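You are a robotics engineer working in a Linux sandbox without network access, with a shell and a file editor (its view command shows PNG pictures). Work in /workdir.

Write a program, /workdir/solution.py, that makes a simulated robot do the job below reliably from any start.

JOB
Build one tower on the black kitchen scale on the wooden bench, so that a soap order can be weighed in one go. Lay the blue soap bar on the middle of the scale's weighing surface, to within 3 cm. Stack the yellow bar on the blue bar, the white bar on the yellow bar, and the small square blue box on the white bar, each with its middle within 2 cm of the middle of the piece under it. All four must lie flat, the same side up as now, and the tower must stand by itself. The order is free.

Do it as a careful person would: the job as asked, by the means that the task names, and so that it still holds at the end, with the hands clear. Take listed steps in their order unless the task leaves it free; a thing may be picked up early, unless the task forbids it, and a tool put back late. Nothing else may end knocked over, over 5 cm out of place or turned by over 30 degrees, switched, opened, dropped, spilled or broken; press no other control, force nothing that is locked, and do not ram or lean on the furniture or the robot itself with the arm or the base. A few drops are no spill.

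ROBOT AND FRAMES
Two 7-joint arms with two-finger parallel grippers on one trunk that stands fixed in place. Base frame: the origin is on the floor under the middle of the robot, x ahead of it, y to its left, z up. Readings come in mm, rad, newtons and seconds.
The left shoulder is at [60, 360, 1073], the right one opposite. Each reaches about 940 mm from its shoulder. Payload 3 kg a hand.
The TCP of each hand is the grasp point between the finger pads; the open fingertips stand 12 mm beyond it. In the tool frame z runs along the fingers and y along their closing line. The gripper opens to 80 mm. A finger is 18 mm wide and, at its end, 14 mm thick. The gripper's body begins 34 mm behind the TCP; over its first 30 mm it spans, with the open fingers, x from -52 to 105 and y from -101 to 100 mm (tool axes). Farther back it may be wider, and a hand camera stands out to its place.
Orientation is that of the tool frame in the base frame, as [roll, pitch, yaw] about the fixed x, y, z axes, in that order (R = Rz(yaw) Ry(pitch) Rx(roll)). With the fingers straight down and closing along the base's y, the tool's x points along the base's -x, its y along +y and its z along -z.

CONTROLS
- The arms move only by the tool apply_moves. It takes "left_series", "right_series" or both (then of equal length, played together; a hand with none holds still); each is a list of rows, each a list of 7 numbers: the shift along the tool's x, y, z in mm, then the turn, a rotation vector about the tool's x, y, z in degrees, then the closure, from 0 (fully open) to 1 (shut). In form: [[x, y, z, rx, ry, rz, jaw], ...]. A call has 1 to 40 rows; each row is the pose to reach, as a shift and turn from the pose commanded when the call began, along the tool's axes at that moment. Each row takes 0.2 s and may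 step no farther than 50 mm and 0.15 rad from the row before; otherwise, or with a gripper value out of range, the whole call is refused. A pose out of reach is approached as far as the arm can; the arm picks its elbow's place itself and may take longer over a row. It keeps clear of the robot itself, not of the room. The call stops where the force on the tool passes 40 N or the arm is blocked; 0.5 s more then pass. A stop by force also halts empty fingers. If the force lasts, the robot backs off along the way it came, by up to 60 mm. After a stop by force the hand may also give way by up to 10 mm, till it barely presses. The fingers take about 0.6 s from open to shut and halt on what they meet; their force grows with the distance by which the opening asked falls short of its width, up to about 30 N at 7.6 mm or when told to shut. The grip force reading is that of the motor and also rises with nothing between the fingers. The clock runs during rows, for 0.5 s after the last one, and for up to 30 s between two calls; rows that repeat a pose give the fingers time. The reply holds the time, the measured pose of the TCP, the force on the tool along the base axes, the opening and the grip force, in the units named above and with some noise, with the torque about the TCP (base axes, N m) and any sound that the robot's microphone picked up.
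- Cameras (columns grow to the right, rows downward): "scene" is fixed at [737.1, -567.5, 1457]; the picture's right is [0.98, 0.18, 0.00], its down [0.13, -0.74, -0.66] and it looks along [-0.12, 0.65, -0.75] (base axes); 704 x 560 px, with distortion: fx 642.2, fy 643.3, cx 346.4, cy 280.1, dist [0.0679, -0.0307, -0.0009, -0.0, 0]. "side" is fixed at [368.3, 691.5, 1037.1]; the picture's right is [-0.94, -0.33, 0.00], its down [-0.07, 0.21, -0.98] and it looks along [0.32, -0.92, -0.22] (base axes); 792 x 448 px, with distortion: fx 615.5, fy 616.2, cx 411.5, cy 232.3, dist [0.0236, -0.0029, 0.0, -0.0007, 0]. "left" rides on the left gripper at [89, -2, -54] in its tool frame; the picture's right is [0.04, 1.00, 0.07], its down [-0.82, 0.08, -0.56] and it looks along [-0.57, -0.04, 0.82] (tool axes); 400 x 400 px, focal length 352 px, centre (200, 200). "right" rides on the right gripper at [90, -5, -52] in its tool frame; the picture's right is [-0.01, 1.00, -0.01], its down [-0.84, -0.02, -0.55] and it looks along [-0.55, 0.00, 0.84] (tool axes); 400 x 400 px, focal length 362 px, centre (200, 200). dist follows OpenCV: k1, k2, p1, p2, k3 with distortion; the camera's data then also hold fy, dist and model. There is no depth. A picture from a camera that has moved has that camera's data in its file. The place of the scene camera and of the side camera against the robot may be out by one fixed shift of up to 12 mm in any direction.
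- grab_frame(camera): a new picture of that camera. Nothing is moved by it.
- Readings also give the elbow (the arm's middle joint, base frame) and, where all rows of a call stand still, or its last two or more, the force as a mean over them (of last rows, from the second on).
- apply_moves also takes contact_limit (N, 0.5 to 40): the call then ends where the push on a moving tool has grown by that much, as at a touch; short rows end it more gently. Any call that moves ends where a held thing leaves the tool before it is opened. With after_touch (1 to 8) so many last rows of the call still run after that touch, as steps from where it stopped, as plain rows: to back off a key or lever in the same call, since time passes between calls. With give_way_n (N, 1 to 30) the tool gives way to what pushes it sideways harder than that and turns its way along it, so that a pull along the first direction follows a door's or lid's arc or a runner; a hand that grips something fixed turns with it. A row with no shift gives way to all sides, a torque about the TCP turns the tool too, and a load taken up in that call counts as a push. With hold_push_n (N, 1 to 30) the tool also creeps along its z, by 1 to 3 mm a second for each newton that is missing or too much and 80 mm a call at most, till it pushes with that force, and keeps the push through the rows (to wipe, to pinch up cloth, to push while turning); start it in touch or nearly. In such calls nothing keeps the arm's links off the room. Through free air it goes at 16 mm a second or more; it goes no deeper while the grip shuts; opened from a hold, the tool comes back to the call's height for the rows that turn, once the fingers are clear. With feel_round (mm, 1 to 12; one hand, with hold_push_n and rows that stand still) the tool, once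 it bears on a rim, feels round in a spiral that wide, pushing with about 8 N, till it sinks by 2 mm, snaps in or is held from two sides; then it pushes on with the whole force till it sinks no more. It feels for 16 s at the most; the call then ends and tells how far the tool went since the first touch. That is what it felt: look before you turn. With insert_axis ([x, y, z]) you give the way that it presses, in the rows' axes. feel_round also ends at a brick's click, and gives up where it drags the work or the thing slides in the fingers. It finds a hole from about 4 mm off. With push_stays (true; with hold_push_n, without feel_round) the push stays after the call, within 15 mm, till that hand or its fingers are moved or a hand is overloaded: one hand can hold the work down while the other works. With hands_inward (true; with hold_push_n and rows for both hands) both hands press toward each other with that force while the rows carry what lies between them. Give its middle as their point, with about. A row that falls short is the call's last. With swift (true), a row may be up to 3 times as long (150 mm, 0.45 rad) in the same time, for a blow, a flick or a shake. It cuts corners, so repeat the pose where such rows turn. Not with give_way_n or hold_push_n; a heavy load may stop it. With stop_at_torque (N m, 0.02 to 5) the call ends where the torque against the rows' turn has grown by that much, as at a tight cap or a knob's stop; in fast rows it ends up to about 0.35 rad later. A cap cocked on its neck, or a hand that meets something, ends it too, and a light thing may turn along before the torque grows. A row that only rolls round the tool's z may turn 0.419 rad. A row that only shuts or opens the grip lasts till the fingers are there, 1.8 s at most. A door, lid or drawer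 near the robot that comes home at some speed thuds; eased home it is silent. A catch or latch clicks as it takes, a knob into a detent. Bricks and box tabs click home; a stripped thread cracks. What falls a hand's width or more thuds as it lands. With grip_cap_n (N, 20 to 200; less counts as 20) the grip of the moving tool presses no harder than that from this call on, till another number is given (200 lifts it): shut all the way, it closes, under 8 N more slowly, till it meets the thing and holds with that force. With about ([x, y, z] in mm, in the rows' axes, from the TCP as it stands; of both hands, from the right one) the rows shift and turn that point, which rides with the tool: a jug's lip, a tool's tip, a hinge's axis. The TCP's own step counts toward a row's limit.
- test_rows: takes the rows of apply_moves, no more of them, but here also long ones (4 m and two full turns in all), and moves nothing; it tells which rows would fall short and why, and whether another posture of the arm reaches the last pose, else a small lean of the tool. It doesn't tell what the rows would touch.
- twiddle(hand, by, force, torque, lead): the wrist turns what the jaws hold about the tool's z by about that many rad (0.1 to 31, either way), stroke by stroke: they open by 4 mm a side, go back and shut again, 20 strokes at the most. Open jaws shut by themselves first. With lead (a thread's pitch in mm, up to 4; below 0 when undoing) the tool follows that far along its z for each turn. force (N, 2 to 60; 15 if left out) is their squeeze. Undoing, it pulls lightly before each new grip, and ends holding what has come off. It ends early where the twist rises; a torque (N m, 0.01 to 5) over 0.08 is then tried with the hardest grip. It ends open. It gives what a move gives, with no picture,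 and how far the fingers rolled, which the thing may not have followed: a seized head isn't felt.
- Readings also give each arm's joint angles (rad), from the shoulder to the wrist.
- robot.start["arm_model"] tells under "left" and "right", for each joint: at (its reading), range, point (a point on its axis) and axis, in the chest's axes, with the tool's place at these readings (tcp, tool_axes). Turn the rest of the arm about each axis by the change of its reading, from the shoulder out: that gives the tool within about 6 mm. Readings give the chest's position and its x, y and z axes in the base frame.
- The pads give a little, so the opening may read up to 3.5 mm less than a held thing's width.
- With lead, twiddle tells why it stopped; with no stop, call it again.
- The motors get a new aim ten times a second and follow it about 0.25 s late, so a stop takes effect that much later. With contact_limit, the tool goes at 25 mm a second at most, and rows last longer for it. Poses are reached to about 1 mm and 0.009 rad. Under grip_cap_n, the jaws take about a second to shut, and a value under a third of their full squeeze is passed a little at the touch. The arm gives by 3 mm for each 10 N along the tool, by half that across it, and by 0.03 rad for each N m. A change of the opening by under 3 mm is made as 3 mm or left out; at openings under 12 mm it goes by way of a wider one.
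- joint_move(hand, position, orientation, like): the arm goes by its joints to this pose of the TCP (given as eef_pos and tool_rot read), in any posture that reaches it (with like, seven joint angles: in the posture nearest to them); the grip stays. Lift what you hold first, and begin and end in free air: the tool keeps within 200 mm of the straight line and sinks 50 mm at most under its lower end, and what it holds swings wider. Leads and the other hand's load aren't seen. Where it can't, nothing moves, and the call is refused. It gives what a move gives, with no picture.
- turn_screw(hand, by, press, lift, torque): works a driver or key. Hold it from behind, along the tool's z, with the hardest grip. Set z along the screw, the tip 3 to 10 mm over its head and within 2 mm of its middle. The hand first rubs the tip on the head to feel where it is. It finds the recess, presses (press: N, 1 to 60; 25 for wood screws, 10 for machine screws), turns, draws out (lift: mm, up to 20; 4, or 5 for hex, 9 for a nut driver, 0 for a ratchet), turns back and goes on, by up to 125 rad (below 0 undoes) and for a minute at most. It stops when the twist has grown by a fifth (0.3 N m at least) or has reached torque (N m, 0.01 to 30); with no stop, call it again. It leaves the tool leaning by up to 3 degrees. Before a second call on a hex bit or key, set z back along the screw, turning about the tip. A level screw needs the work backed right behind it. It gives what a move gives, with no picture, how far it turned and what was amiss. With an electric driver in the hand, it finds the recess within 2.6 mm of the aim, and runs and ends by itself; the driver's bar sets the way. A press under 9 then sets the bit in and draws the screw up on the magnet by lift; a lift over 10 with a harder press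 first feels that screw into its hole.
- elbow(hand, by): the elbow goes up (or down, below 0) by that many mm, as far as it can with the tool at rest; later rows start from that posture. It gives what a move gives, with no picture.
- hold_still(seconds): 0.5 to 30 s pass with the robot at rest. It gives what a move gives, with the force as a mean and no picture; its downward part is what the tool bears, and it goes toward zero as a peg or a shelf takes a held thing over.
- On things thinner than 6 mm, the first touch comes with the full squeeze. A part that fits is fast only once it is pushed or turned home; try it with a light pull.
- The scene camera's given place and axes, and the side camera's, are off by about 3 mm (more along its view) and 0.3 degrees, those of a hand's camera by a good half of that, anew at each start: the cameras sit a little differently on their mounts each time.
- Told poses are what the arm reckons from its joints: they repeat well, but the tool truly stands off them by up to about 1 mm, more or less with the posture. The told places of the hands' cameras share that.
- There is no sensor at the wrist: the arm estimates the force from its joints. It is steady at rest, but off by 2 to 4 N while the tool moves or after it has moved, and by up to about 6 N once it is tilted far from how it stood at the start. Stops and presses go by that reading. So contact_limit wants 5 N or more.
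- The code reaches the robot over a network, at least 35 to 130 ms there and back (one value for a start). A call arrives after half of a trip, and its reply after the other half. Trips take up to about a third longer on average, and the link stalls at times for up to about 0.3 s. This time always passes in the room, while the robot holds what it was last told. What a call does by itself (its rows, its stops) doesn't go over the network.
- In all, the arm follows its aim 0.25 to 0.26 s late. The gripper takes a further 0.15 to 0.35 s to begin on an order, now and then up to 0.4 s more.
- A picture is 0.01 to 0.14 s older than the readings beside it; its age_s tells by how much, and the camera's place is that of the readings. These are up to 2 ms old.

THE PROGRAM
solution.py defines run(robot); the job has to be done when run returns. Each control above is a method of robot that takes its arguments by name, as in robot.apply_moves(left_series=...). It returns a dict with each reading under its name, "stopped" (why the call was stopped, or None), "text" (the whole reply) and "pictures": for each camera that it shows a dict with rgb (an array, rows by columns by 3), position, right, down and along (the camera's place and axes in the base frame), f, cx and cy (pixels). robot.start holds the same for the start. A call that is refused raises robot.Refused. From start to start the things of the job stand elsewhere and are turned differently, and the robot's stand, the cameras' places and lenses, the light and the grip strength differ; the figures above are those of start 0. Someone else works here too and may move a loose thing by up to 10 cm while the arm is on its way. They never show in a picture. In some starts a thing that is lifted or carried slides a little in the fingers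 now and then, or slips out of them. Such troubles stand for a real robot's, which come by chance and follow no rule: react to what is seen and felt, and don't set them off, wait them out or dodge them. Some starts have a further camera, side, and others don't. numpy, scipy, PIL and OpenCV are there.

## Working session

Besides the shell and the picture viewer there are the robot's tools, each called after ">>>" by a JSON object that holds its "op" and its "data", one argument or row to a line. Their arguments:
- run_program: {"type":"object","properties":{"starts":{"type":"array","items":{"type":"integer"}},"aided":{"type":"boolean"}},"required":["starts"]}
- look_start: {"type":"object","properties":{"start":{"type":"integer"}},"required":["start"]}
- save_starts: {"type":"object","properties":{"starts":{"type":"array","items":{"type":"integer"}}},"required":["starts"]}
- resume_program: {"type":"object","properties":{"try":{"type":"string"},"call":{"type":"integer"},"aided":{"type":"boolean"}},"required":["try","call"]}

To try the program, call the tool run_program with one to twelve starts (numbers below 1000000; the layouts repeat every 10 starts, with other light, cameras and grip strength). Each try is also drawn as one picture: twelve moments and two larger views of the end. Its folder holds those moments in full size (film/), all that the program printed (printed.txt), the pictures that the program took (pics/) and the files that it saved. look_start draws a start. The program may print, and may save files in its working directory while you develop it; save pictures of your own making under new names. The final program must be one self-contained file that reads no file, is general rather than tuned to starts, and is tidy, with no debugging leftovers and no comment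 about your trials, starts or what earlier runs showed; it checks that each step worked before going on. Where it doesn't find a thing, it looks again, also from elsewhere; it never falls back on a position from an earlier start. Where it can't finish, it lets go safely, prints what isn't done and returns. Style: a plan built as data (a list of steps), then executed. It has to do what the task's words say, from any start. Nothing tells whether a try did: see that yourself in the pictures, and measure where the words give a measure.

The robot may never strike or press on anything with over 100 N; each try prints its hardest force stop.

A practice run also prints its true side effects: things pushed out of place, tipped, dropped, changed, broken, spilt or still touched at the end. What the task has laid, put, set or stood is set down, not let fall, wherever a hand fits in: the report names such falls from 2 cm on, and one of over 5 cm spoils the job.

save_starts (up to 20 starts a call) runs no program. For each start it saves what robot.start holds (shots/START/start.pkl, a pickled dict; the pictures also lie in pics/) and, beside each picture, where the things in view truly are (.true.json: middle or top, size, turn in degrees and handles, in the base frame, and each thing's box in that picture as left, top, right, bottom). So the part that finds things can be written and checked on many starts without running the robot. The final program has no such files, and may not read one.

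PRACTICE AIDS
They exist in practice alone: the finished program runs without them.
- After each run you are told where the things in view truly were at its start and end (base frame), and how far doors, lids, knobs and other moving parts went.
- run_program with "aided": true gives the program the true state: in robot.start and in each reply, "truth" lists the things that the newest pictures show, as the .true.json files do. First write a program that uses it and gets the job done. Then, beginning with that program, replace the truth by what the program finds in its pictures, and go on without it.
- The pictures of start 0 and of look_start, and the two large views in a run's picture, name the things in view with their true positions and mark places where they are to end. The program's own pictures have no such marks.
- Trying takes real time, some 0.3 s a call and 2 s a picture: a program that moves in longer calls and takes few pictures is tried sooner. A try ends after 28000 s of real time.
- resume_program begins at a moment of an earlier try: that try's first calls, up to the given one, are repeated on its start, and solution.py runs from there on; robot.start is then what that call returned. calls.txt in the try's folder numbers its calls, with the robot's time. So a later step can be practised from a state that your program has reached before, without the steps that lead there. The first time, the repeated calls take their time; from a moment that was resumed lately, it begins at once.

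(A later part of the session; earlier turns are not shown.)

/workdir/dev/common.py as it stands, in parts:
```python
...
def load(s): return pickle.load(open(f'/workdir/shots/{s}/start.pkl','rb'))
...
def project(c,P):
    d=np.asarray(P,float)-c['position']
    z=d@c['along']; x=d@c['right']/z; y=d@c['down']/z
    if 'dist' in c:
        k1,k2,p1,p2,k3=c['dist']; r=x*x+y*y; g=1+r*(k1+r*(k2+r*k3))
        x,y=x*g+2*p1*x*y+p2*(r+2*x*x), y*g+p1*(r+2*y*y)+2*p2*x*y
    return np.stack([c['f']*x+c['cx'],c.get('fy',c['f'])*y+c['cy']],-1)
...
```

>>> {"op": "run_program", "data": {
  "starts": [310,321,332,343,354,365,376,387,398,409]
}}

```text
start 310: the program ran to its end; ended at 196 s after 108 calls; force stops 0; side effects: none; picture: runs/020_start310/film.png
truly, at the start (base frame, mm): laundry soap bar middle [729.0, -247.0, 768.0], turned -176.0 degrees; kitchen scale pan top [808.0, -29.0, 768.0], turned -86.0 degrees; laundry soap bar middle [629.0, 122.0, 768.0], turned -176.0 degrees; laundry soap bar middle [853.0, -226.0, 768.0], turned -146.0 degrees; laundry blue box middle [641.0, 219.0, 760.0], turned -149.0 degrees; kitchen scale tare button middle [708.0, -91.0, 769.0], slid to -0.0 (shut 0.0, open 2.0); kitchen scale middle [790.0, -30.0, 759.0], turned -86.0 degrees
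truly, at the end (base frame, mm): laundry soap bar middle [805.0, -34.0, 786.0], turned -175.0 degrees; kitchen scale pan top [808.0, -29.0, 768.0], turned -86.0 degrees; laundry soap bar middle [805.0, -32.0, 822.0], turned -176.0 degrees; laundry soap bar middle [805.0, -29.0, 858.0], turned -175.0 degrees; laundry blue box middle [806.0, -27.0, 886.0], turned -175.0 degrees; kitchen scale tare button middle [708.0, -91.0, 769.0], slid to -0.0 (shut 0.0, open 2.0)
truly, parts that move: kitchen scale tare button slides from 0 (shut) to 2 (open) mm: -0 at the start, -0 to -0 on the way, -0 at the end
The blue bar lies 3 mm from its place on the kitchen scale.
The yellow bar lies 3 mm from its place on the blue bar.
The white bar lies 3 mm from its place on the yellow bar.
The blue box lies 1 mm from its place on the white bar.

start 321: the program ran to its end; ended at 198 s after 124 calls; force stops 0; side effects: none; picture: runs/020_start321/film.png
truly, at the start (base frame, mm): laundry soap bar middle [636.0, -212.0, 776.0], turned 178.0 degrees; kitchen scale pan top [785.0, -50.0, 776.0], turned -92.0 degrees; laundry soap bar middle [678.0, 147.0, 776.0], turned 178.0 degrees; laundry soap bar middle [794.0, -240.0, 776.0], turned -152.0 degrees; laundry blue box middle [583.0, 231.0, 768.0], turned 125.0 degrees; kitchen scale tare button middle [679.0, -101.0, 777.0], slid to -0.0 (shut 0.0, open 2.0); kitchen scale middle [767.0, -49.0, 767.0], turned -92.0 degrees
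truly, at the end (base frame, mm): laundry soap bar middle [787.0, -51.0, 794.0], turned 177.0 degrees; kitchen scale pan top [785.0, -50.0, 776.0], turned -92.0 degrees; laundry soap bar middle [785.0, -52.0, 830.0], turned 177.0 degrees; laundry soap bar middle [785.0, -52.0, 866.0], turned 178.0 degrees; laundry blue box middle [783.0, -54.0, 894.0], turned 88.0 degrees; kitchen scale tare button middle [679.0, -101.0, 777.0], slid to -0.0 (shut 0.0, open 2.0)
truly, parts that move: kitchen scale tare button slides from 0 (shut) to 2 (open) mm: -0 at the start, -0 to -0 on the way, -0 at the end
Setback: the yellow bar is not where it was expected.
The blue bar lies 2 mm from its place on the kitchen scale.
The yellow bar lies 1 mm from its place on the blue bar.
The white bar lies 1 mm from its place on the yellow bar.
The blue box lies 2 mm from its place on the white bar.

start 332: the program ran to its end; ended at 185 s after 109 calls; force stops 0; side effects: none; picture: runs/020_start332/film.png
truly, at the start (base frame, mm): laundry soap bar middle [603.0, -227.0, 761.0], turned -178.0 degrees; kitchen scale pan top [774.0, -71.0, 761.0], turned -88.0 degrees; laundry soap bar middle [712.0, 121.0, 761.0], turned -178.0 degrees; laundry soap bar middle [871.0, -220.0, 761.0], turned -148.0 degrees; laundry blue box middle [606.0, 194.0, 753.0], turned -154.0 degrees; kitchen scale tare button middle [671.0, -129.0, 762.0], slid to -0.0 (shut 0.0, open 2.0); kitchen scale middle [756.0, -71.0, 752.0], turned -88.0 degrees
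truly, at the end (base frame, mm): laundry soap bar middle [776.0, -68.0, 779.0], turned -178.0 degrees; kitchen scale pan top [774.0, -71.0, 761.0], turned -88.0 degrees; laundry soap bar middle [776.0, -66.0, 815.0], turned -178.0 degrees; laundry soap bar middle [774.0, -67.0, 851.0], turned -178.0 degrees; laundry blue box middle [776.0, -64.0, 879.0], turned -178.0 degrees; kitchen scale tare button middle [671.0, -129.0, 762.0], slid to -0.0 (shut 0.0, open 2.0)
truly, parts that move: kitchen scale tare button slides from 0 (shut) to 2 (open) mm: -0 at the start, -0 to -0 on the way, -0 at the end
The blue bar lies 2 mm from its place on the kitchen scale.
The yellow bar lies 1 mm from its place on the blue bar.
The white bar lies 2 mm from its place on the yellow bar.
The blue box lies 0 mm from its place on the white bar.

start 343: the program ran to its end; ended at 192 s after 119 calls; force stops 0; side effects: none; picture: runs/020_start343/film.png
truly, at the start (base frame, mm): laundry soap bar middle [654.0, -164.0, 769.0], turned -176.0 degrees; kitchen scale pan top [810.0, 8.0, 769.0], turned -86.0 degrees; laundry soap bar middle [660.0, 177.0, 769.0], turned -176.0 degrees; laundry soap bar middle [864.0, -151.0, 769.0], turned -146.0 degrees; laundry blue box middle [583.0, 329.0, 761.0], turned 123.0 degrees; kitchen scale tare button middle [711.0, -55.0, 770.0], slid to -0.0 (shut 0.0, open 2.0); kitchen scale middle [792.0, 6.0, 760.0], turned -86.0 degrees
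truly, at the end (base frame, mm): laundry soap bar middle [811.0, 6.0, 787.0], turned -176.0 degrees; kitchen scale pan top [810.0, 8.0, 769.0], turned -86.0 degrees; laundry soap bar middle [810.0, 10.0, 823.0], turned -176.0 degrees; laundry soap bar middle [810.0, 8.0, 859.0], turned -176.0 degrees; laundry blue box middle [810.0, 11.0, 887.0], turned 94.0 degrees
truly, parts that move: kitchen scale tare button slides from 0 (shut) to 2 (open) mm: -0 at the start, -0 to -0 on the way, -0 at the end
Setback: the blue bar is not where it was expected.
The blue bar lies 4 mm from its place on the kitchen scale.
The yellow bar lies 2 mm from its place on the blue bar.
The white bar lies 3 mm from its place on the yellow bar.
The blue box lies 2 mm from its place on the white bar.

start 354: the program ran to its end; ended at 207 s after 124 calls; force stops 0; side effects: none; picture: runs/020_start354/film.png
truly, at the start (base frame, mm): laundry soap bar middle [709.0, -333.0, 770.0], turned 176.0 degrees; kitchen scale pan top [795.0, -139.0, 770.0], turned -94.0 degrees; laundry soap bar middle [659.0, 40.0, 770.0], turned 176.0 degrees; laundry soap bar middle [850.0, -297.0, 770.0], turned -154.0 degrees; laundry blue box middle [606.0, 123.0, 762.0], turned 174.0 degrees; kitchen scale tare button middle [687.0, -187.0, 771.0], slid to -0.0 (shut 0.0, open 2.0); kitchen scale middle [777.0, -138.0, 761.0], turned -94.0 degrees
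truly, at the end (base frame, mm): laundry soap bar middle [796.0, -137.0, 788.0], turned 176.0 degrees; kitchen scale pan top [795.0, -139.0, 770.0], turned -94.0 degrees; laundry soap bar middle [795.0, -136.0, 824.0], turned 176.0 degrees; laundry soap bar middle [794.0, -134.0, 860.0], turned 176.0 degrees; laundry blue box middle [795.0, -133.0, 888.0], turned 176.0 degrees; kitchen scale tare button middle [687.0, -187.0, 771.0], slid to -0.0 (shut 0.0, open 2.0)
truly, parts that move: kitchen scale tare button slides from 0 (shut) to 2 (open) mm: -0 at the start, -0 to -0 on the way, -0 at the end
Setback: the blue bar is not where it was expected.
The blue bar lies 2 mm from its place on the kitchen scale.
The yellow bar lies 1 mm from its place on the blue bar.
The white bar lies 2 mm from its place on the yellow bar.
The blue box lies 2 mm from its place on the white bar.

start 365: the program ran to its end; ended at 190 s after 108 calls; force stops 0; side effects: none; picture: runs/020_start365/film.png
truly, at the start (base frame, mm): laundry soap bar middle [684.0, -254.0, 768.0], turned -179.0 degrees; kitchen scale pan top [800.0, -45.0, 768.0], turned -89.0 degrees; laundry soap bar middle [685.0, 148.0, 768.0], turned -179.0 degrees; laundry soap bar middle [848.0, -238.0, 768.0], turned -149.0 degrees; laundry blue box middle [668.0, 236.0, 760.0], turned 78.0 degrees; kitchen scale tare button middle [697.0, -101.0, 769.0], slid to -0.0 (shut 0.0, open 2.0); kitchen scale middle [782.0, -45.0, 759.0], turned -89.0 degrees
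truly, at the end (base frame, mm): laundry soap bar middle [802.0, -46.0, 786.0], turned -179.0 degrees; kitchen scale pan top [800.0, -45.0, 768.0], turned -89.0 degrees; laundry soap bar middle [798.0, -48.0, 822.0], turned -179.0 degrees; laundry soap bar middle [800.0, -48.0, 858.0], turned -179.0 degrees; laundry blue box middle [797.0, -51.0, 886.0], turned 90.0 degrees
truly, parts that move: kitchen scale tare button slides from 0 (shut) to 2 (open) mm: -0 at the start, -0 to -0 on the way, -0 at the end; laundry light switch turns from -8 (shut) to 8 (open) degrees: 8 at the start, 8 to 8 on the way, 8 at the end
The blue bar lies 1 mm from its place on the kitchen scale.
The yellow bar lies 2 mm from its place on the blue bar.
The white bar lies 2 mm from its place on the yellow bar.
The blue box lies 1 mm from its place on the white bar.

start 376: the program ran to its end; ended at 211 s after 124 calls; force stops 0; side effects: none; picture: runs/020_start376/film.png
truly, at the start (base frame, mm): laundry soap bar middle [631.0, -278.0, 762.0], turned 177.0 degrees; kitchen scale pan top [761.0, -86.0, 762.0], turned -93.0 degrees; laundry soap bar middle [598.0, 84.0, 762.0], turned 177.0 degrees; laundry soap bar middle [811.0, -276.0, 762.0], turned -153.0 degrees; laundry blue box middle [581.0, 193.0, 754.0], turned -45.0 degrees; kitchen scale tare button middle [654.0, -135.0, 763.0], slid to -0.0 (shut 0.0, open 2.0); kitchen scale middle [743.0, -85.0, 753.0], turned -93.0 degrees
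truly, at the end (base frame, mm): laundry soap bar middle [762.0, -87.0, 780.0], turned 176.0 degrees; kitchen scale pan top [761.0, -86.0, 762.0], turned -93.0 degrees; laundry soap bar middle [763.0, -87.0, 816.0], turned 177.0 degrees; laundry soap bar middle [761.0, -88.0, 852.0], turned 177.0 degrees; laundry blue box middle [762.0, -89.0, 880.0], turned -93.0 degrees; kitchen scale tare button middle [654.0, -135.0, 763.0], slid to -0.0 (shut 0.0, open 2.0)
truly, parts that move: kitchen scale tare button slides from 0 (shut) to 2 (open) mm: -0 at the start, -0 to -0 on the way, -0 at the end
Setback: the blue bar is not where it was expected.
The blue bar lies 2 mm from its place on the kitchen scale.
The yellow bar lies 1 mm from its place on the blue bar.
The white bar lies 0 mm from its place on the yellow bar.
The blue box lies 2 mm from its place on the white bar.

start 387: the program ran to its end; ended at 215 s after 129 calls; force stops 0; side effects: none; picture: runs/020_start387/film.png
truly, at the start (base frame, mm): laundry soap bar middle [569.0, -178.0, 773.0], turned -179.0 degrees; kitchen scale pan top [760.0, -26.0, 773.0], turned -89.0 degrees; laundry soap bar middle [619.0, 151.0, 773.0], turned -179.0 degrees; laundry soap bar middle [824.0, -218.0, 773.0], turned -149.0 degrees; laundry blue box middle [647.0, 233.0, 765.0], turned 93.0 degrees; kitchen scale tare button middle [658.0, -83.0, 774.0], slid to -0.0 (shut 0.0, open 2.0); kitchen scale middle [742.0, -26.0, 764.0], turned -89.0 degrees
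truly, at the end (base frame, mm): laundry soap bar middle [762.0, -25.0, 791.0], turned -178.0 degrees; kitchen scale pan top [760.0, -26.0, 773.0], turned -89.0 degrees; laundry soap bar middle [760.0, -25.0, 827.0], turned -179.0 degrees; laundry soap bar middle [758.0, -27.0, 863.0], turned -178.0 degrees; laundry blue box middle [757.0, -27.0, 891.0], turned 92.0 degrees; kitchen scale tare button middle [658.0, -83.0, 774.0], slid to -0.0 (shut 0.0, open 2.0)
truly, parts that move: kitchen scale tare button slides from 0 (shut) to 2 (open) mm: -0 at the start, -0 to -0 on the way, -0 at the end
Setback: the piece slipped out of the fingers.
The blue bar lies 1 mm from its place on the kitchen scale.
The yellow bar lies 3 mm from its place on the blue bar.
The white bar lies 2 mm from its place on the yellow bar.
The blue box lies 3 mm from its place on the white bar.

start 398: the program ran to its end; ended at 215 s after 125 calls; force stops 0; side effects: none; picture: runs/020_start398/film.png
truly, at the start (base frame, mm): laundry soap bar middle [768.0, -198.0, 759.0], turned -177.0 degrees; kitchen scale pan top [791.0, 20.0, 759.0], turned -87.0 degrees; laundry soap bar middle [644.0, 193.0, 759.0], turned -177.0 degrees; laundry soap bar middle [886.0, -151.0, 759.0], turned -147.0 degrees; laundry blue box middle [574.0, 290.0, 751.0], turned -91.0 degrees; kitchen scale middle [773.0, 20.0, 750.0], turned -87.0 degrees; kitchen scale tare button middle [690.0, -40.0, 760.0], slid to -0.0 (shut 0.0, open 2.0)
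truly, at the end (base frame, mm): laundry soap bar middle [790.0, 19.0, 777.0], turned -177.0 degrees; kitchen scale pan top [791.0, 20.0, 759.0], turned -87.0 degrees; laundry soap bar middle [791.0, 19.0, 813.0], turned -177.0 degrees; laundry soap bar middle [788.0, 17.0, 849.0], turned -177.0 degrees; laundry blue box middle [790.0, 17.0, 877.0], turned -87.0 degrees
truly, parts that move: kitchen scale tare button slides from 0 (shut) to 2 (open) mm: -0 at the start, -0 to -0 on the way, -0 at the end
Setback: the white bar is not where it was expected.
Setback: the white bar is not where it was expected.
The blue bar lies 1 mm from its place on the kitchen scale.
The yellow bar lies 3 mm from its place on the blue bar.
The white bar lies 0 mm from its place on the yellow bar.
The blue box lies 2 mm from its place on the white bar.

start 409: the program ran to its end; ended at 186 s after 109 calls; force stops 0; side effects: none; picture: runs/020_start409/film.png
truly, at the start (base frame, mm): laundry soap bar middle [572.0, -152.0, 773.0], turned -179.0 degrees; kitchen scale pan top [761.0, -22.0, 773.0], turned -89.0 degrees; laundry soap bar middle [640.0, 156.0, 773.0], turned -179.0 degrees; laundry soap bar middle [828.0, -178.0, 773.0], turned -149.0 degrees; laundry blue box middle [561.0, 278.0, 765.0], turned 144.0 degrees; kitchen scale tare button middle [658.0, -79.0, 774.0], slid to -0.0 (shut 0.0, open 2.0); kitchen scale middle [743.0, -22.0, 764.0], turned -89.0 degrees
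truly, at the end (base frame, mm): laundry soap bar middle [762.0, -22.0, 791.0], turned -179.0 degrees; kitchen scale pan top [761.0, -22.0, 773.0], turned -89.0 degrees; laundry soap bar middle [760.0, -23.0, 827.0], turned -179.0 degrees; laundry soap bar middle [760.0, -24.0, 863.0], turned -178.0 degrees; laundry blue box middle [759.0, -25.0, 891.0], turned 91.0 degrees; kitchen scale tare button middle [658.0, -79.0, 774.0], slid to -0.0 (shut 0.0, open 2.0)
truly, parts that move: kitchen scale tare button slides from 0 (shut) to 2 (open) mm: -0 at the start, -0 to -0 on the way, -0 at the end
The blue bar lies 1 mm from its place on the kitchen scale.
The yellow bar lies 2 mm from its place on the blue bar.
The white bar lies 0 mm from its place on the yellow bar.
The blue box lies 2 mm from its place on the white bar.
```

View /workdir/runs/020_start387/film.png

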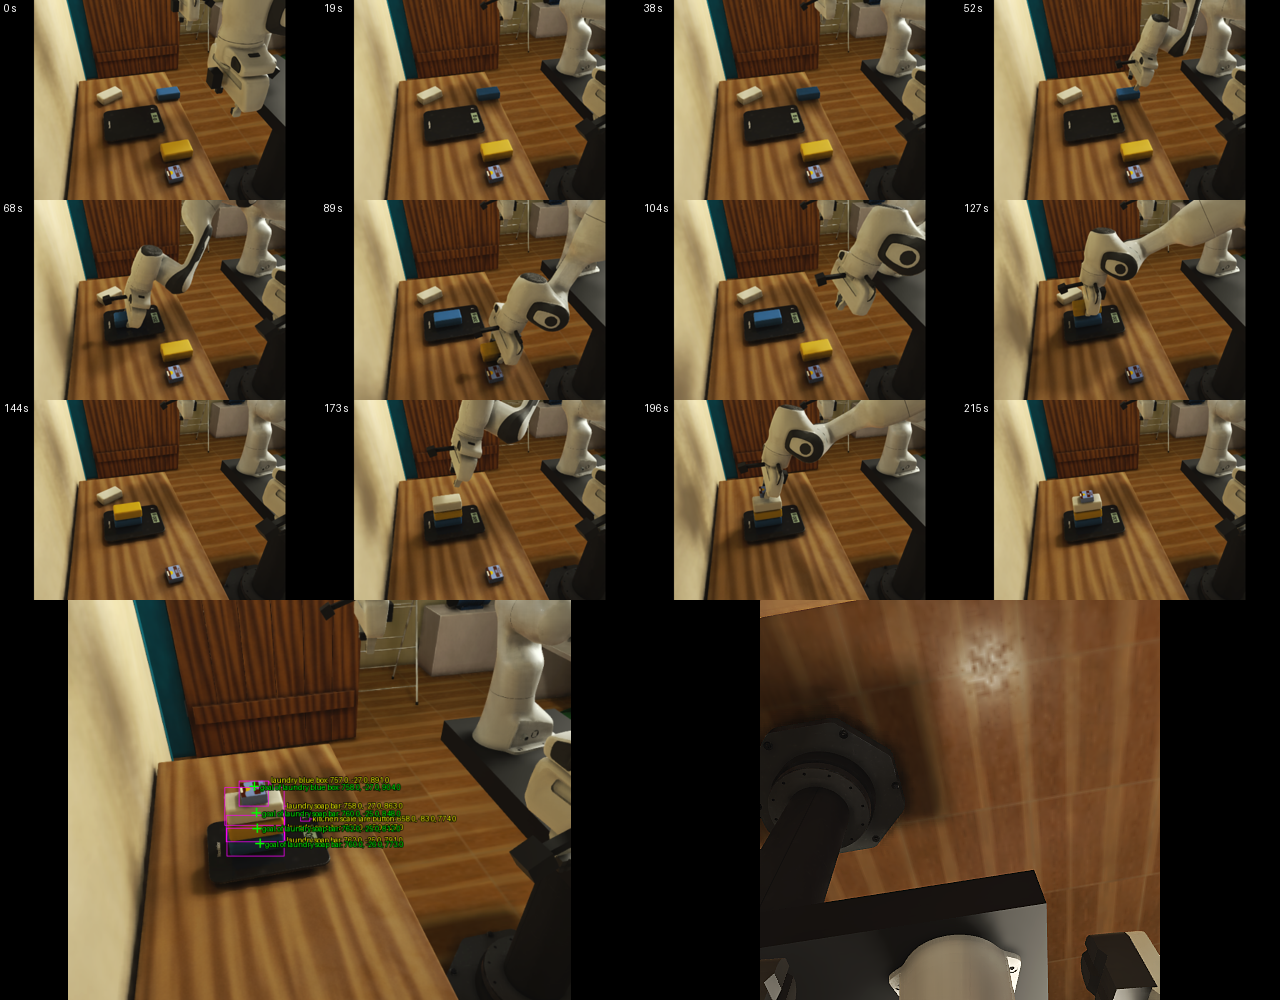

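```bash
cd /workdir && ls runs/020_start398 runs/020_start398/film; ls runs/020_start398/pics | grep png | tr '\n' ' ' | cut -c1-900; echo; grep -n -i "left the\|stopp" runs/020_start387/calls.txt | head -3 | cut -c1-200; head -c 500 runs/020_start387/calls.txt
```

```text
runs/020_start398:
calls.txt
film
film.png
pics
printed.txt
solution.py

runs/020_start398/film:
00_0s.png
01_19s.png
02_40s.png
03_54s.png
04_69s.png
05_92s.png
06_105s.png
07_128s.png
08_144s.png
09_173s.png
10_199s.png
11_215s.png
000_left.png 000_right.png 000_scene.png 000_side.png 007_scene.png 011_left.png 014_left.png 024_scene.png 025_scene.png 030_right.png 032_right.png 040_scene.png 049_right.png 052_scene.png 057_left.png 059_left.png 067_scene.png 075_left.png 079_scene.png 084_right.png 086_right.png 091_scene.png 094_right.png 098_scene.png 102_right.png 104_right.png 112_scene.png 120_right.png 123_scene.png 127_left.png 129_left.png 136_scene.png 143_left.png 147_scene.png 149_scene.png 

1 1.6 s apply_moves
2 6.5 s joint_move
3 8.3 s apply_moves
4 13.2 s joint_move
5 13.2 s grab_frame
6 19.2 s joint_move
7 22.7 s apply_moves
8 22.8 s grab_frame
9 24.1 s apply_moves
10 24.2 s grab_frame
11 26.0 s apply_moves
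12 27.7 s apply_moves
13 31.8 s apply_moves
14 33.2 s apply_moves
15 34.5 s apply_moves
16 38.5 s apply_moves
17 41.0 s joint_move
18 41.0 s grab_frame
19 41.1 s grab_frame
20 46.4 s joint_move
21 48.1 s apply_moves
22 50.3 s apply_moves
23 50.3 s grab_frame
24 51.7 s apply_m
```

```bash
cd /workdir/dev && cat > ends.py <<'E'
import glob,sys,json,cv2,numpy as np
from common import project
def crop(p,at,r,size):
    c=json.load(open(p[:-4]+'.json')); c=c.get('camera',c) if isinstance(c.get('camera'),dict) else c
    c={k:np.array(v) for k,v in c.items()}; x,y=project(c,at).astype(int); im=cv2.copyMakeBorder(cv2.imread(p),300,300,300,300,0)
    return cv2.resize(im[y+300-r:y+300+r,x+300-r:x+300+r],(size,size),interpolation=cv2.INTER_AREA)
def tag(im,t): cv2.putText(im,t,(3,12),0,.45,(0,255,0)); return im
def ends(run): return [tag(crop(sorted(glob.glob(d+'/pics/*scene.png'))[-1],[785,-45,830],105,150),d.split('start')[1]) for d in sorted(glob.glob(f'/workdir/runs/{run}_*'))]
if __name__=='__main__':
    rows=[np.hstack(ends('020'))]; a=[]
    for s in (321,343,354,376,398):
        P=sorted(glob.glob(f'/workdir/runs/020_start{s}/pics/*scene.png')); k={321:6,398:8}.get(s,4)
        a+=[tag(crop(P[i],[740,-50,770],230,150),f'{s} {P[i].split("/")[-1][:3]}') for i in (k-1,k)]
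    rows.append(np.hstack(a))
    rows.append(np.hstack([tag(cv2.resize(cv2.imread(f'/workdir/runs/020_start398/pics/{n}.png'),(300,300)),n) for n in('084_right','086_right','091_scene','094_right','102_right')]))
    cv2.imwrite('z.png',np.vstack(rows))
E
python3 ends.py
```

```text
(no output)
```

View /workdir/dev/z.png

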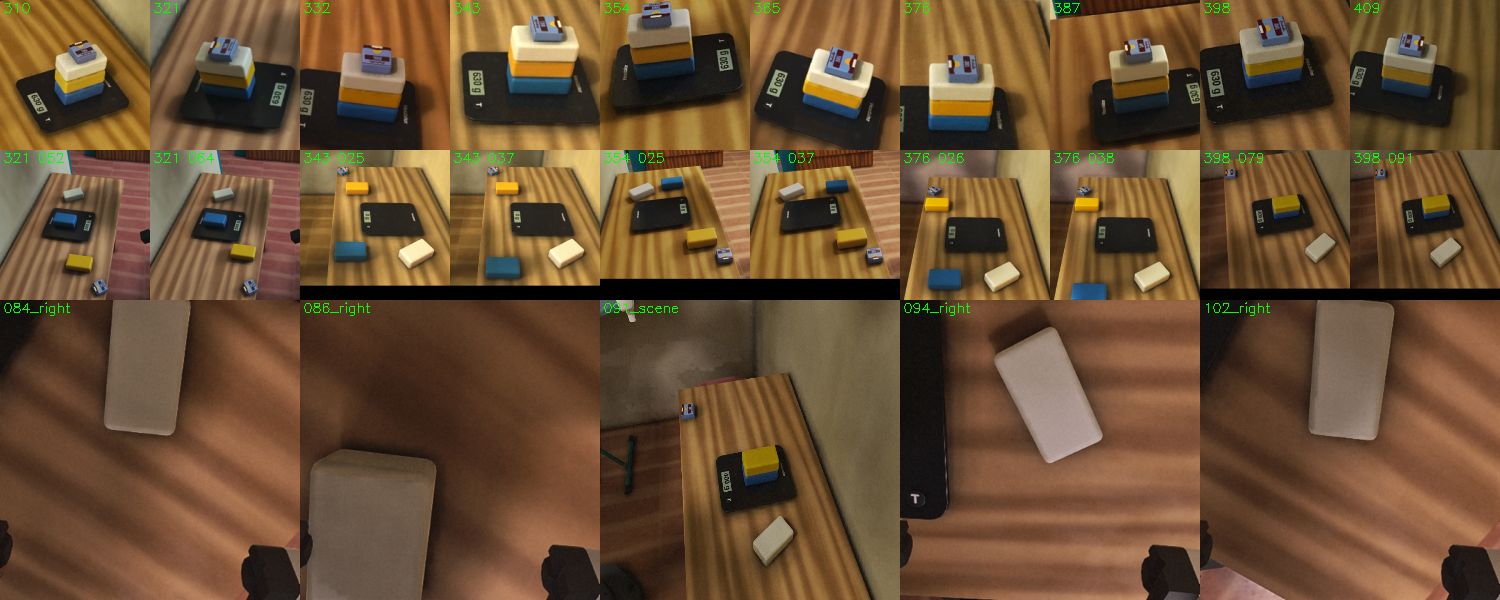

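>>> {"op": "run_program", "data": {
  "starts": [51230,7781,90412,33333,120954,68005,4416,250007,81238,999999,14562,703118]
}}

```text
start 51230: the program ran to its end; ended at 212 s after 125 calls; force stops 0; side effects: none; picture: runs/021_start51230/film.png
truly, at the start (base frame, mm): laundry soap bar middle [729.0, -247.0, 768.0], turned -176.0 degrees; kitchen scale pan top [808.0, -29.0, 768.0], turned -86.0 degrees; laundry soap bar middle [629.0, 121.0, 768.0], turned -176.0 degrees; laundry soap bar middle [853.0, -227.0, 768.0], turned -146.0 degrees; laundry blue box middle [641.0, 218.0, 760.0], turned -149.0 degrees; kitchen scale tare button middle [708.0, -91.0, 769.0], slid to -0.0 (shut 0.0, open 2.0); kitchen scale middle [790.0, -30.0, 759.0], turned -86.0 degrees
truly, at the end (base frame, mm): laundry soap bar middle [810.0, -29.0, 786.0], turned -177.0 degrees; kitchen scale pan top [808.0, -29.0, 768.0], turned -86.0 degrees; laundry soap bar middle [807.0, -28.0, 822.0], turned -177.0 degrees; laundry soap bar middle [808.0, -30.0, 858.0], turned -177.0 degrees; laundry blue box middle [807.0, -29.0, 886.0], turned -177.0 degrees
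truly, parts that move: kitchen scale tare button slides from 0 (shut) to 2 (open) mm: -0 at the start, -0 to -0 on the way, -0 at the end
Setback: the yellow bar is not where it was expected.
Setback: the yellow bar is not where it was expected.
The blue bar lies 1 mm from its place on the kitchen scale.
The yellow bar lies 1 mm from its place on the blue bar.
The white bar lies 1 mm from its place on the yellow bar.
The blue box lies 0 mm from its place on the white bar.

start 7781: the program ran to its end; ended at 188 s after 109 calls; force stops 1, the hardest at 40 N; side effects: none; picture: runs/021_start7781/film.png
truly, at the start (base frame, mm): laundry soap bar middle [636.0, -212.0, 776.0], turned 178.0 degrees; kitchen scale pan top [785.0, -50.0, 776.0], turned -92.0 degrees; laundry soap bar middle [678.0, 147.0, 776.0], turned 178.0 degrees; laundry soap bar middle [794.0, -240.0, 776.0], turned -152.0 degrees; laundry blue box middle [583.0, 231.0, 768.0], turned 125.0 degrees; kitchen scale tare button middle [679.0, -101.0, 777.0], slid to -0.0 (shut 0.0, open 2.0); kitchen scale middle [767.0, -49.0, 767.0], turned -92.0 degrees
truly, at the end (base frame, mm): laundry soap bar middle [786.0, -47.0, 794.0], turned 178.0 degrees; kitchen scale pan top [785.0, -50.0, 776.0], turned -92.0 degrees; laundry soap bar middle [787.0, -46.0, 830.0], turned 178.0 degrees; laundry soap bar middle [785.0, -48.0, 866.0], turned 178.0 degrees; laundry blue box middle [786.0, -46.0, 894.0], turned 88.0 degrees; kitchen scale tare button middle [679.0, -101.0, 777.0], slid to -0.0 (shut 0.0, open 2.0)
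truly, parts that move: kitchen scale tare button slides from 0 (shut) to 2 (open) mm: -0 at the start, -0 to -0 on the way, -0 at the end
The blue bar lies 2 mm from its place on the kitchen scale.
The yellow bar lies 2 mm from its place on the blue bar.
The white bar lies 2 mm from its place on the yellow bar.
The blue box lies 2 mm from its place on the white bar.

start 90412: the program ran to its end; ended at 232 s after 147 calls; force stops 0; side effects: none; picture: runs/021_start90412/film.png
truly, at the start (base frame, mm): laundry soap bar middle [603.0, -227.0, 761.0], turned -178.0 degrees; kitchen scale pan top [774.0, -71.0, 761.0], turned -88.0 degrees; laundry soap bar middle [712.0, 121.0, 761.0], turned -178.0 degrees; laundry soap bar middle [871.0, -220.0, 761.0], turned -148.0 degrees; laundry blue box middle [606.0, 194.0, 753.0], turned -154.0 degrees; kitchen scale middle [756.0, -71.0, 752.0], turned -88.0 degrees; kitchen scale tare button middle [671.0, -129.0, 762.0], slid to -0.0 (shut 0.0, open 2.0)
truly, at the end (base frame, mm): laundry soap bar middle [775.0, -70.0, 779.0], turned -179.0 degrees; kitchen scale pan top [774.0, -71.0, 761.0], turned -88.0 degrees; laundry soap bar middle [772.0, -68.0, 815.0], turned -178.0 degrees; laundry soap bar middle [772.0, -71.0, 851.0], turned -178.0 degrees; laundry blue box middle [771.0, -69.0, 879.0], turned -178.0 degrees; kitchen scale tare button middle [671.0, -129.0, 762.0], slid to -0.0 (shut 0.0, open 2.0)
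truly, parts that move: kitchen scale tare button slides from 0 (shut) to 2 (open) mm: -0 at the start, -0 to -0 on the way, -0 at the end
Setback: the blue bar is not where it was expected.
Setback: the piece slipped out of the fingers.
The blue bar lies 1 mm from its place on the kitchen scale.
The yellow bar lies 3 mm from its place on the blue bar.
The white bar lies 1 mm from its place on the yellow bar.
The blue box lies 2 mm from its place on the white bar.

start 33333: the program ran to its end; ended at 190 s after 109 calls; force stops 0; side effects: none; picture: runs/021_start33333/film.png
truly, at the start (base frame, mm): laundry soap bar middle [654.0, -164.0, 769.0], turned -176.0 degrees; kitchen scale pan top [810.0, 8.0, 769.0], turned -86.0 degrees; laundry soap bar middle [660.0, 177.0, 769.0], turned -176.0 degrees; laundry soap bar middle [864.0, -151.0, 769.0], turned -146.0 degrees; laundry blue box middle [582.0, 329.0, 761.0], turned 123.0 degrees; kitchen scale tare button middle [711.0, -55.0, 770.0], slid to -0.0 (shut 0.0, open 2.0); kitchen scale middle [792.0, 6.0, 760.0], turned -86.0 degrees
truly, at the end (base frame, mm): laundry soap bar middle [811.0, 5.0, 787.0], turned -176.0 degrees; kitchen scale pan top [810.0, 8.0, 769.0], turned -86.0 degrees; laundry soap bar middle [809.0, 7.0, 823.0], turned -176.0 degrees; laundry soap bar middle [808.0, 5.0, 859.0], turned -175.0 degrees; laundry blue box middle [808.0, 7.0, 887.0], turned 95.0 degrees
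truly, parts that move: kitchen scale tare button slides from 0 (shut) to 2 (open) mm: -0 at the start, -0 to -0 on the way, -0 at the end
The blue bar lies 2 mm from its place on the kitchen scale.
The yellow bar lies 2 mm from its place on the blue bar.
The white bar lies 2 mm from its place on the yellow bar.
The blue box lies 2 mm from its place on the white bar.

start 120954: the program ran to its end; ended at 190 s after 109 calls; force stops 0; side effects: none; picture: runs/021_start120954/film.png
truly, at the start (base frame, mm): laundry soap bar middle [709.0, -332.0, 770.0], turned 176.0 degrees; kitchen scale pan top [795.0, -139.0, 770.0], turned -94.0 degrees; laundry soap bar middle [659.0, 40.0, 770.0], turned 176.0 degrees; laundry soap bar middle [850.0, -297.0, 770.0], turned -154.0 degrees; laundry blue box middle [606.0, 123.0, 762.0], turned 174.0 degrees; kitchen scale tare button middle [687.0, -187.0, 771.0], slid to -0.0 (shut 0.0, open 2.0); kitchen scale middle [777.0, -138.0, 761.0], turned -94.0 degrees
truly, at the end (base frame, mm): laundry soap bar middle [796.0, -140.0, 788.0], turned 176.0 degrees; kitchen scale pan top [795.0, -139.0, 770.0], turned -94.0 degrees; laundry soap bar middle [794.0, -140.0, 824.0], turned 176.0 degrees; laundry soap bar middle [795.0, -140.0, 860.0], turned 176.0 degrees; laundry blue box middle [795.0, -139.0, 888.0], turned 176.0 degrees; kitchen scale tare button middle [687.0, -187.0, 771.0], slid to -0.0 (shut 0.0, open 2.0)
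truly, parts that move: kitchen scale tare button slides from 0 (shut) to 2 (open) mm: -0 at the start, -0 to -0 on the way, -0 at the end
The blue bar lies 1 mm from its place on the kitchen scale.
The yellow bar lies 1 mm from its place on the blue bar.
The white bar lies 1 mm from its place on the yellow bar.
The blue box lies 1 mm from its place on the white bar.

start 68005: the program ran to its end; ended at 225 s after 127 calls; force stops 0; side effects: none; picture: runs/021_start68005/film.png
truly, at the start (base frame, mm): laundry soap bar middle [684.0, -254.0, 768.0], turned -179.0 degrees; kitchen scale pan top [800.0, -45.0, 768.0], turned -89.0 degrees; laundry soap bar middle [685.0, 148.0, 768.0], turned -179.0 degrees; laundry soap bar middle [848.0, -238.0, 768.0], turned -149.0 degrees; laundry blue box middle [668.0, 236.0, 760.0], turned 78.0 degrees; kitchen scale tare button middle [697.0, -101.0, 769.0], slid to -0.0 (shut 0.0, open 2.0); kitchen scale middle [782.0, -45.0, 759.0], turned -89.0 degrees
truly, at the end (base frame, mm): laundry soap bar middle [801.0, -45.0, 786.0], turned -179.0 degrees; kitchen scale pan top [800.0, -45.0, 768.0], turned -89.0 degrees; laundry soap bar middle [803.0, -47.0, 822.0], turned -179.0 degrees; laundry soap bar middle [798.0, -49.0, 858.0], turned -179.0 degrees; laundry blue box middle [802.0, -50.0, 886.0], turned 91.0 degrees
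truly, parts that move: kitchen scale tare button slides from 0 (shut) to 2 (open) mm: -0 at the start, -0 to -0 on the way, -0 at the end; laundry light switch turns from -8 (shut) to 8 (open) degrees: 8 at the start, 8 to 8 on the way, 8 at the end
Setback: the piece slipped out of the fingers.
The blue bar lies 1 mm from its place on the kitchen scale.
The yellow bar lies 3 mm from its place on the blue bar.
The white bar lies 1 mm from its place on the yellow bar.
The blue box lies 2 mm from its place on the white bar.

start 4416: the program ran to its end; ended at 216 s after 124 calls; force stops 0; side effects: none; picture: runs/021_start4416/film.png
truly, at the start (base frame, mm): laundry soap bar middle [631.0, -278.0, 762.0], turned 177.0 degrees; kitchen scale pan top [761.0, -86.0, 762.0], turned -93.0 degrees; laundry soap bar middle [598.0, 84.0, 762.0], turned 177.0 degrees; laundry soap bar middle [811.0, -276.0, 762.0], turned -153.0 degrees; laundry blue box middle [581.0, 193.0, 754.0], turned -45.0 degrees; kitchen scale tare button middle [654.0, -135.0, 763.0], slid to -0.0 (shut 0.0, open 2.0); kitchen scale middle [743.0, -85.0, 753.0], turned -93.0 degrees
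truly, at the end (base frame, mm): laundry soap bar middle [764.0, -86.0, 780.0], turned 176.0 degrees; kitchen scale pan top [761.0, -86.0, 762.0], turned -93.0 degrees; laundry soap bar middle [764.0, -87.0, 816.0], turned 176.0 degrees; laundry soap bar middle [762.0, -88.0, 852.0], turned 177.0 degrees; laundry blue box middle [762.0, -89.0, 880.0], turned -93.0 degrees; kitchen scale tare button middle [654.0, -135.0, 763.0], slid to -0.0 (shut 0.0, open 2.0)
truly, parts that move: kitchen scale tare button slides from 0 (shut) to 2 (open) mm: -0 at the start, -0 to -0 on the way, -0 at the end; laundry light switch turns from -8 (shut) to 8 (open) degrees: 8 at the start, 8 to 8 on the way, 8 at the end
Setback: the white bar is not where it was expected.
The blue bar lies 0 mm from its place on the kitchen scale.
The yellow bar lies 2 mm from its place on the blue bar.
The white bar lies 1 mm from its place on the yellow bar.
The blue box lies 2 mm from its place on the white bar.

start 250007: the program ran to its end; ended at 182 s after 109 calls; force stops 0; side effects: none; picture: runs/021_start250007/film.png
truly, at the start (base frame, mm): laundry soap bar middle [569.0, -178.0, 773.0], turned -179.0 degrees; kitchen scale pan top [760.0, -26.0, 773.0], turned -89.0 degrees; laundry soap bar middle [619.0, 151.0, 773.0], turned -179.0 degrees; laundry soap bar middle [824.0, -218.0, 773.0], turned -149.0 degrees; laundry blue box middle [647.0, 233.0, 765.0], turned 93.0 degrees; kitchen scale middle [742.0, -26.0, 764.0], turned -89.0 degrees; kitchen scale tare button middle [658.0, -83.0, 774.0], slid to -0.0 (shut 0.0, open 2.0)
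truly, at the end (base frame, mm): laundry soap bar middle [761.0, -26.0, 791.0], turned -179.0 degrees; kitchen scale pan top [760.0, -26.0, 773.0], turned -89.0 degrees; laundry soap bar middle [757.0, -28.0, 827.0], turned -179.0 degrees; laundry soap bar middle [760.0, -30.0, 863.0], turned -178.0 degrees; laundry blue box middle [757.0, -30.0, 891.0], turned 92.0 degrees; kitchen scale tare button middle [658.0, -83.0, 774.0], slid to -0.0 (shut 0.0, open 2.0)
truly, parts that move: kitchen scale tare button slides from 0 (shut) to 2 (open) mm: -0 at the start, -0 to -0 on the way, -0 at the end; laundry light switch turns from -8 (shut) to 8 (open) degrees: 8 at the start, 8 to 8 on the way, 8 at the end
The blue bar lies 1 mm from its place on the kitchen scale.
The yellow bar lies 3 mm from its place on the blue bar.
The white bar lies 0 mm from its place on the yellow bar.
The blue box lies 2 mm from its place on the white bar.

start 81238: the program ran to its end; ended at 190 s after 109 calls; force stops 0; side effects: none; picture: runs/021_start81238/film.png
truly, at the start (base frame, mm): laundry soap bar middle [768.0, -198.0, 759.0], turned -177.0 degrees; kitchen scale pan top [791.0, 21.0, 759.0], turned -87.0 degrees; laundry soap bar middle [644.0, 194.0, 759.0], turned -177.0 degrees; laundry soap bar middle [886.0, -151.0, 759.0], turned -147.0 degrees; laundry blue box middle [574.0, 290.0, 751.0], turned -91.0 degrees; kitchen scale tare button middle [690.0, -39.0, 760.0], slid to -0.0 (shut 0.0, open 2.0); kitchen scale middle [773.0, 20.0, 750.0], turned -87.0 degrees
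truly, at the end (base frame, mm): laundry soap bar middle [794.0, 21.0, 777.0], turned -177.0 degrees; kitchen scale pan top [791.0, 21.0, 759.0], turned -87.0 degrees; laundry soap bar middle [790.0, 18.0, 813.0], turned -177.0 degrees; laundry soap bar middle [792.0, 17.0, 849.0], turned -177.0 degrees; laundry blue box middle [789.0, 15.0, 877.0], turned -87.0 degrees
truly, parts that move: kitchen scale tare button slides from 0 (shut) to 2 (open) mm: -0 at the start, -0 to -0 on the way, -0 at the end
The blue bar lies 2 mm from its place on the kitchen scale.
The yellow bar lies 3 mm from its place on the blue bar.
The white bar lies 1 mm from its place on the yellow bar.
The blue box lies 1 mm from its place on the white bar.

start 999999: the program ran to its end; ended at 279 s after 171 calls; force stops 1, the hardest at 40 N; side effects: none; picture: runs/021_start999999/film.png
truly, at the start (base frame, mm): laundry soap bar middle [572.0, -151.0, 773.0], turned -179.0 degrees; kitchen scale pan top [761.0, -22.0, 773.0], turned -89.0 degrees; laundry soap bar middle [640.0, 156.0, 773.0], turned -179.0 degrees; laundry soap bar middle [829.0, -178.0, 773.0], turned -149.0 degrees; laundry blue box middle [561.0, 278.0, 765.0], turned 144.0 degrees; kitchen scale tare button middle [658.0, -79.0, 774.0], slid to -0.0 (shut 0.0, open 2.0); kitchen scale middle [743.0, -22.0, 764.0], turned -89.0 degrees
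truly, at the end (base frame, mm): laundry soap bar middle [762.0, -21.0, 791.0], turned -179.0 degrees; kitchen scale pan top [761.0, -22.0, 773.0], turned -89.0 degrees; laundry soap bar middle [758.0, -23.0, 827.0], turned -179.0 degrees; laundry soap bar middle [759.0, -24.0, 863.0], turned -178.0 degrees; laundry blue box middle [757.0, -25.0, 891.0], turned 92.0 degrees; kitchen scale tare button middle [658.0, -79.0, 774.0], slid to -0.0 (shut 0.0, open 2.0)
truly, parts that move: kitchen scale tare button slides from 0 (shut) to 2 (open) mm: -0 at the start, -0 to -0 on the way, -0 at the end
Setback: the right hand did not arrive: stopped in row 3 (right hand): the force on the tool passed its limit at 40 N (the readings are from after the stop); the commanded pose is now the measured one.
Setback: the blue bar is not where it was expected.
Setback: the piece slipped out of the fingers.
The blue bar lies 1 mm from its place on the kitchen scale.
The yellow bar lies 3 mm from its place on the blue bar.
The white bar lies 1 mm from its place on the yellow bar.
The blue box lies 3 mm from its place on the white bar.

start 14562: the program ran to its end; ended at 296 s after 156 calls; force stops 0; side effects: none; picture: runs/021_start14562/film.png
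truly, at the start (base frame, mm): laundry soap bar middle [603.0, -227.0, 761.0], turned -178.0 degrees; kitchen scale pan top [774.0, -71.0, 761.0], turned -88.0 degrees; laundry soap bar middle [712.0, 121.0, 761.0], turned -178.0 degrees; laundry soap bar middle [871.0, -220.0, 761.0], turned -148.0 degrees; laundry blue box middle [606.0, 194.0, 753.0], turned -154.0 degrees; kitchen scale tare button middle [671.0, -129.0, 762.0], slid to -0.0 (shut 0.0, open 2.0); kitchen scale middle [756.0, -71.0, 752.0], turned -88.0 degrees
truly, at the end (base frame, mm): laundry soap bar middle [775.0, -69.0, 779.0], turned -178.0 degrees; kitchen scale pan top [774.0, -71.0, 761.0], turned -88.0 degrees; laundry soap bar middle [777.0, -69.0, 815.0], turned -178.0 degrees; laundry soap bar middle [778.0, -70.0, 851.0], turned -177.0 degrees; laundry blue box middle [778.0, -70.0, 879.0], turned -177.0 degrees; kitchen scale tare button middle [671.0, -129.0, 762.0], slid to -0.0 (shut 0.0, open 2.0)
truly, parts that move: kitchen scale tare button slides from 0 (shut) to 2 (open) mm: -0 at the start, -0 to -0 on the way, -0 at the end
Setback: the piece slipped out of the fingers.
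Setback: the yellow bar seems to have been moved.
The blue bar lies 1 mm from its place on the kitchen scale.
The yellow bar lies 3 mm from its place on the blue bar.
The white bar lies 0 mm from its place on the yellow bar.
The blue box lies 2 mm from its place on the white bar.

start 703118: the program ran to its end; ended at 280 s after 152 calls; force stops 0; side effects: none; picture: runs/021_start703118/film.png
truly, at the start (base frame, mm): laundry soap bar middle [768.0, -198.0, 759.0], turned -177.0 degrees; kitchen scale pan top [791.0, 20.0, 759.0], turned -87.0 degrees; laundry soap bar middle [644.0, 193.0, 759.0], turned -177.0 degrees; laundry soap bar middle [886.0, -151.0, 759.0], turned -147.0 degrees; laundry blue box middle [574.0, 290.0, 751.0], turned -91.0 degrees; kitchen scale tare button middle [690.0, -40.0, 760.0], slid to -0.0 (shut 0.0, open 2.0); kitchen scale middle [773.0, 20.0, 750.0], turned -87.0 degrees
truly, at the end (base frame, mm): laundry soap bar middle [790.0, 20.0, 777.0], turned -177.0 degrees; kitchen scale pan top [791.0, 20.0, 759.0], turned -87.0 degrees; laundry soap bar middle [792.0, 17.0, 813.0], turned -177.0 degrees; laundry soap bar middle [791.0, 16.0, 849.0], turned -176.0 degrees; laundry blue box middle [793.0, 15.0, 877.0], turned -87.0 degrees
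truly, parts that move: kitchen scale tare button slides from 0 (shut) to 2 (open) mm: -0 at the start, -0 to -0 on the way, -0 at the end
Setback: the yellow bar seems to have been moved.
Setback: the white bar is not where it was expected.
The blue bar lies 2 mm from its place on the kitchen scale.
The yellow bar lies 2 mm from its place on the blue bar.
The white bar lies 1 mm from its place on the yellow bar.
The blue box lies 2 mm from its place on the white bar.
```

```bash
cd /workdir && sed -n 1,40p runs/021_start999999/calls.txt | cut -c1-60 | tr '\n' ';'; for s in 999999 14562 703118; do echo; ls runs/021_start$s/pics | grep png | sed 's/.png//' | tr '\n' ' '; done; echo; sed -n 10,18p runs/021_start7781/calls.txt | tr '\n' ';'
```

```text
1 1.8 s apply_moves;2 6.7 s joint_move;3 8.2 s apply_moves;4 13.1 s joint_move;5 13.2 s grab_frame;6 18.6 s joint_move;7 22.4 s apply_moves;8 22.4 s grab_frame;9 23.8 s apply_moves;10 23.8 s grab_frame;11 26.0 s apply_moves;12 27.6 s apply_moves;13 31.7 s apply_moves;14 33.2 s apply_moves;15 34.6 s apply_moves;16 38.5 s apply_moves;17 41.0 s joint_move;18 41.0 s grab_frame;19 41.2 s grab_frame;20 45.9 s joint_move;21 47.6 s apply_moves;22 50.7 s apply_moves;23 50.8 s grab_frame;24 53.0 s apply_moves;25 53.0 s grab_frame;26 53.8 s apply_moves;27 57.0 s apply_moves;28 58.5 s apply_moves;29 59.6 s apply_moves;30 60.6 s hold_still;31 61.8 s apply_moves;32 62.5 s apply_moves;33 63.3 s apply_moves;34 67.1 s apply_moves;35 68.2 s apply_moves;36 69.8 s apply_moves;37 72.4 s apply_moves;38 74.5 s apply_moves;39 76.1 s joint_move;40 76.2 s grab_frame;
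000_left 000_right 000_scene 000_side 007_scene 011_right 014_right 024_scene 025_scene 030_right 033_right 051_scene 055_right 062_right 065_right 070_scene 073_right 081_right 083_right 095_scene 098_right 106_right 108_right 115_scene 123_right 126_scene 130_left 132_left 139_scene 146_left 150_scene 154_right 156_right 163_scene 170_right 174_scene 178_left 180_left 187_scene 194_left 198_scene 200_scene 
000_left 000_right 000_scene 000_side 007_scene 011_right 013_right 024_scene 025_scene 030_right 033_right 040_scene 049_right 052_scene 057_left 059_left 067_scene 075_left 079_scene 084_right 086_right 096_scene 099_right 107_right 109_right 116_scene 130_scene 133_right 140_right 142_right 156_right 159_scene 163_left 165_left 172_scene 179_left 183_scene 185_scene 
000_left 000_right 000_scene 000_side 007_scene 011_left 014_left 024_scene 025_scene 030_right 032_right 040_scene 049_right 052_scene 057_left 059_left 067_scene 075_left 079_scene 084_right 086_right 093_scene 108_scene 111_right 118_right 121_right 126_scene 129_right 136_right 138_right 152_right 155_scene 159_left 161_left 168_scene 175_left 179_scene 181_scene 
10 25.9 s grab_frame;11 27.8 s apply_moves;12 29.4 s apply_moves;13 33.8 s apply_moves;14 35.4 s apply_moves;15 36.6 s apply_moves;16 39.9 s apply_moves;17 41.7 s joint_move;18 41.8 s grab_frame;
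```

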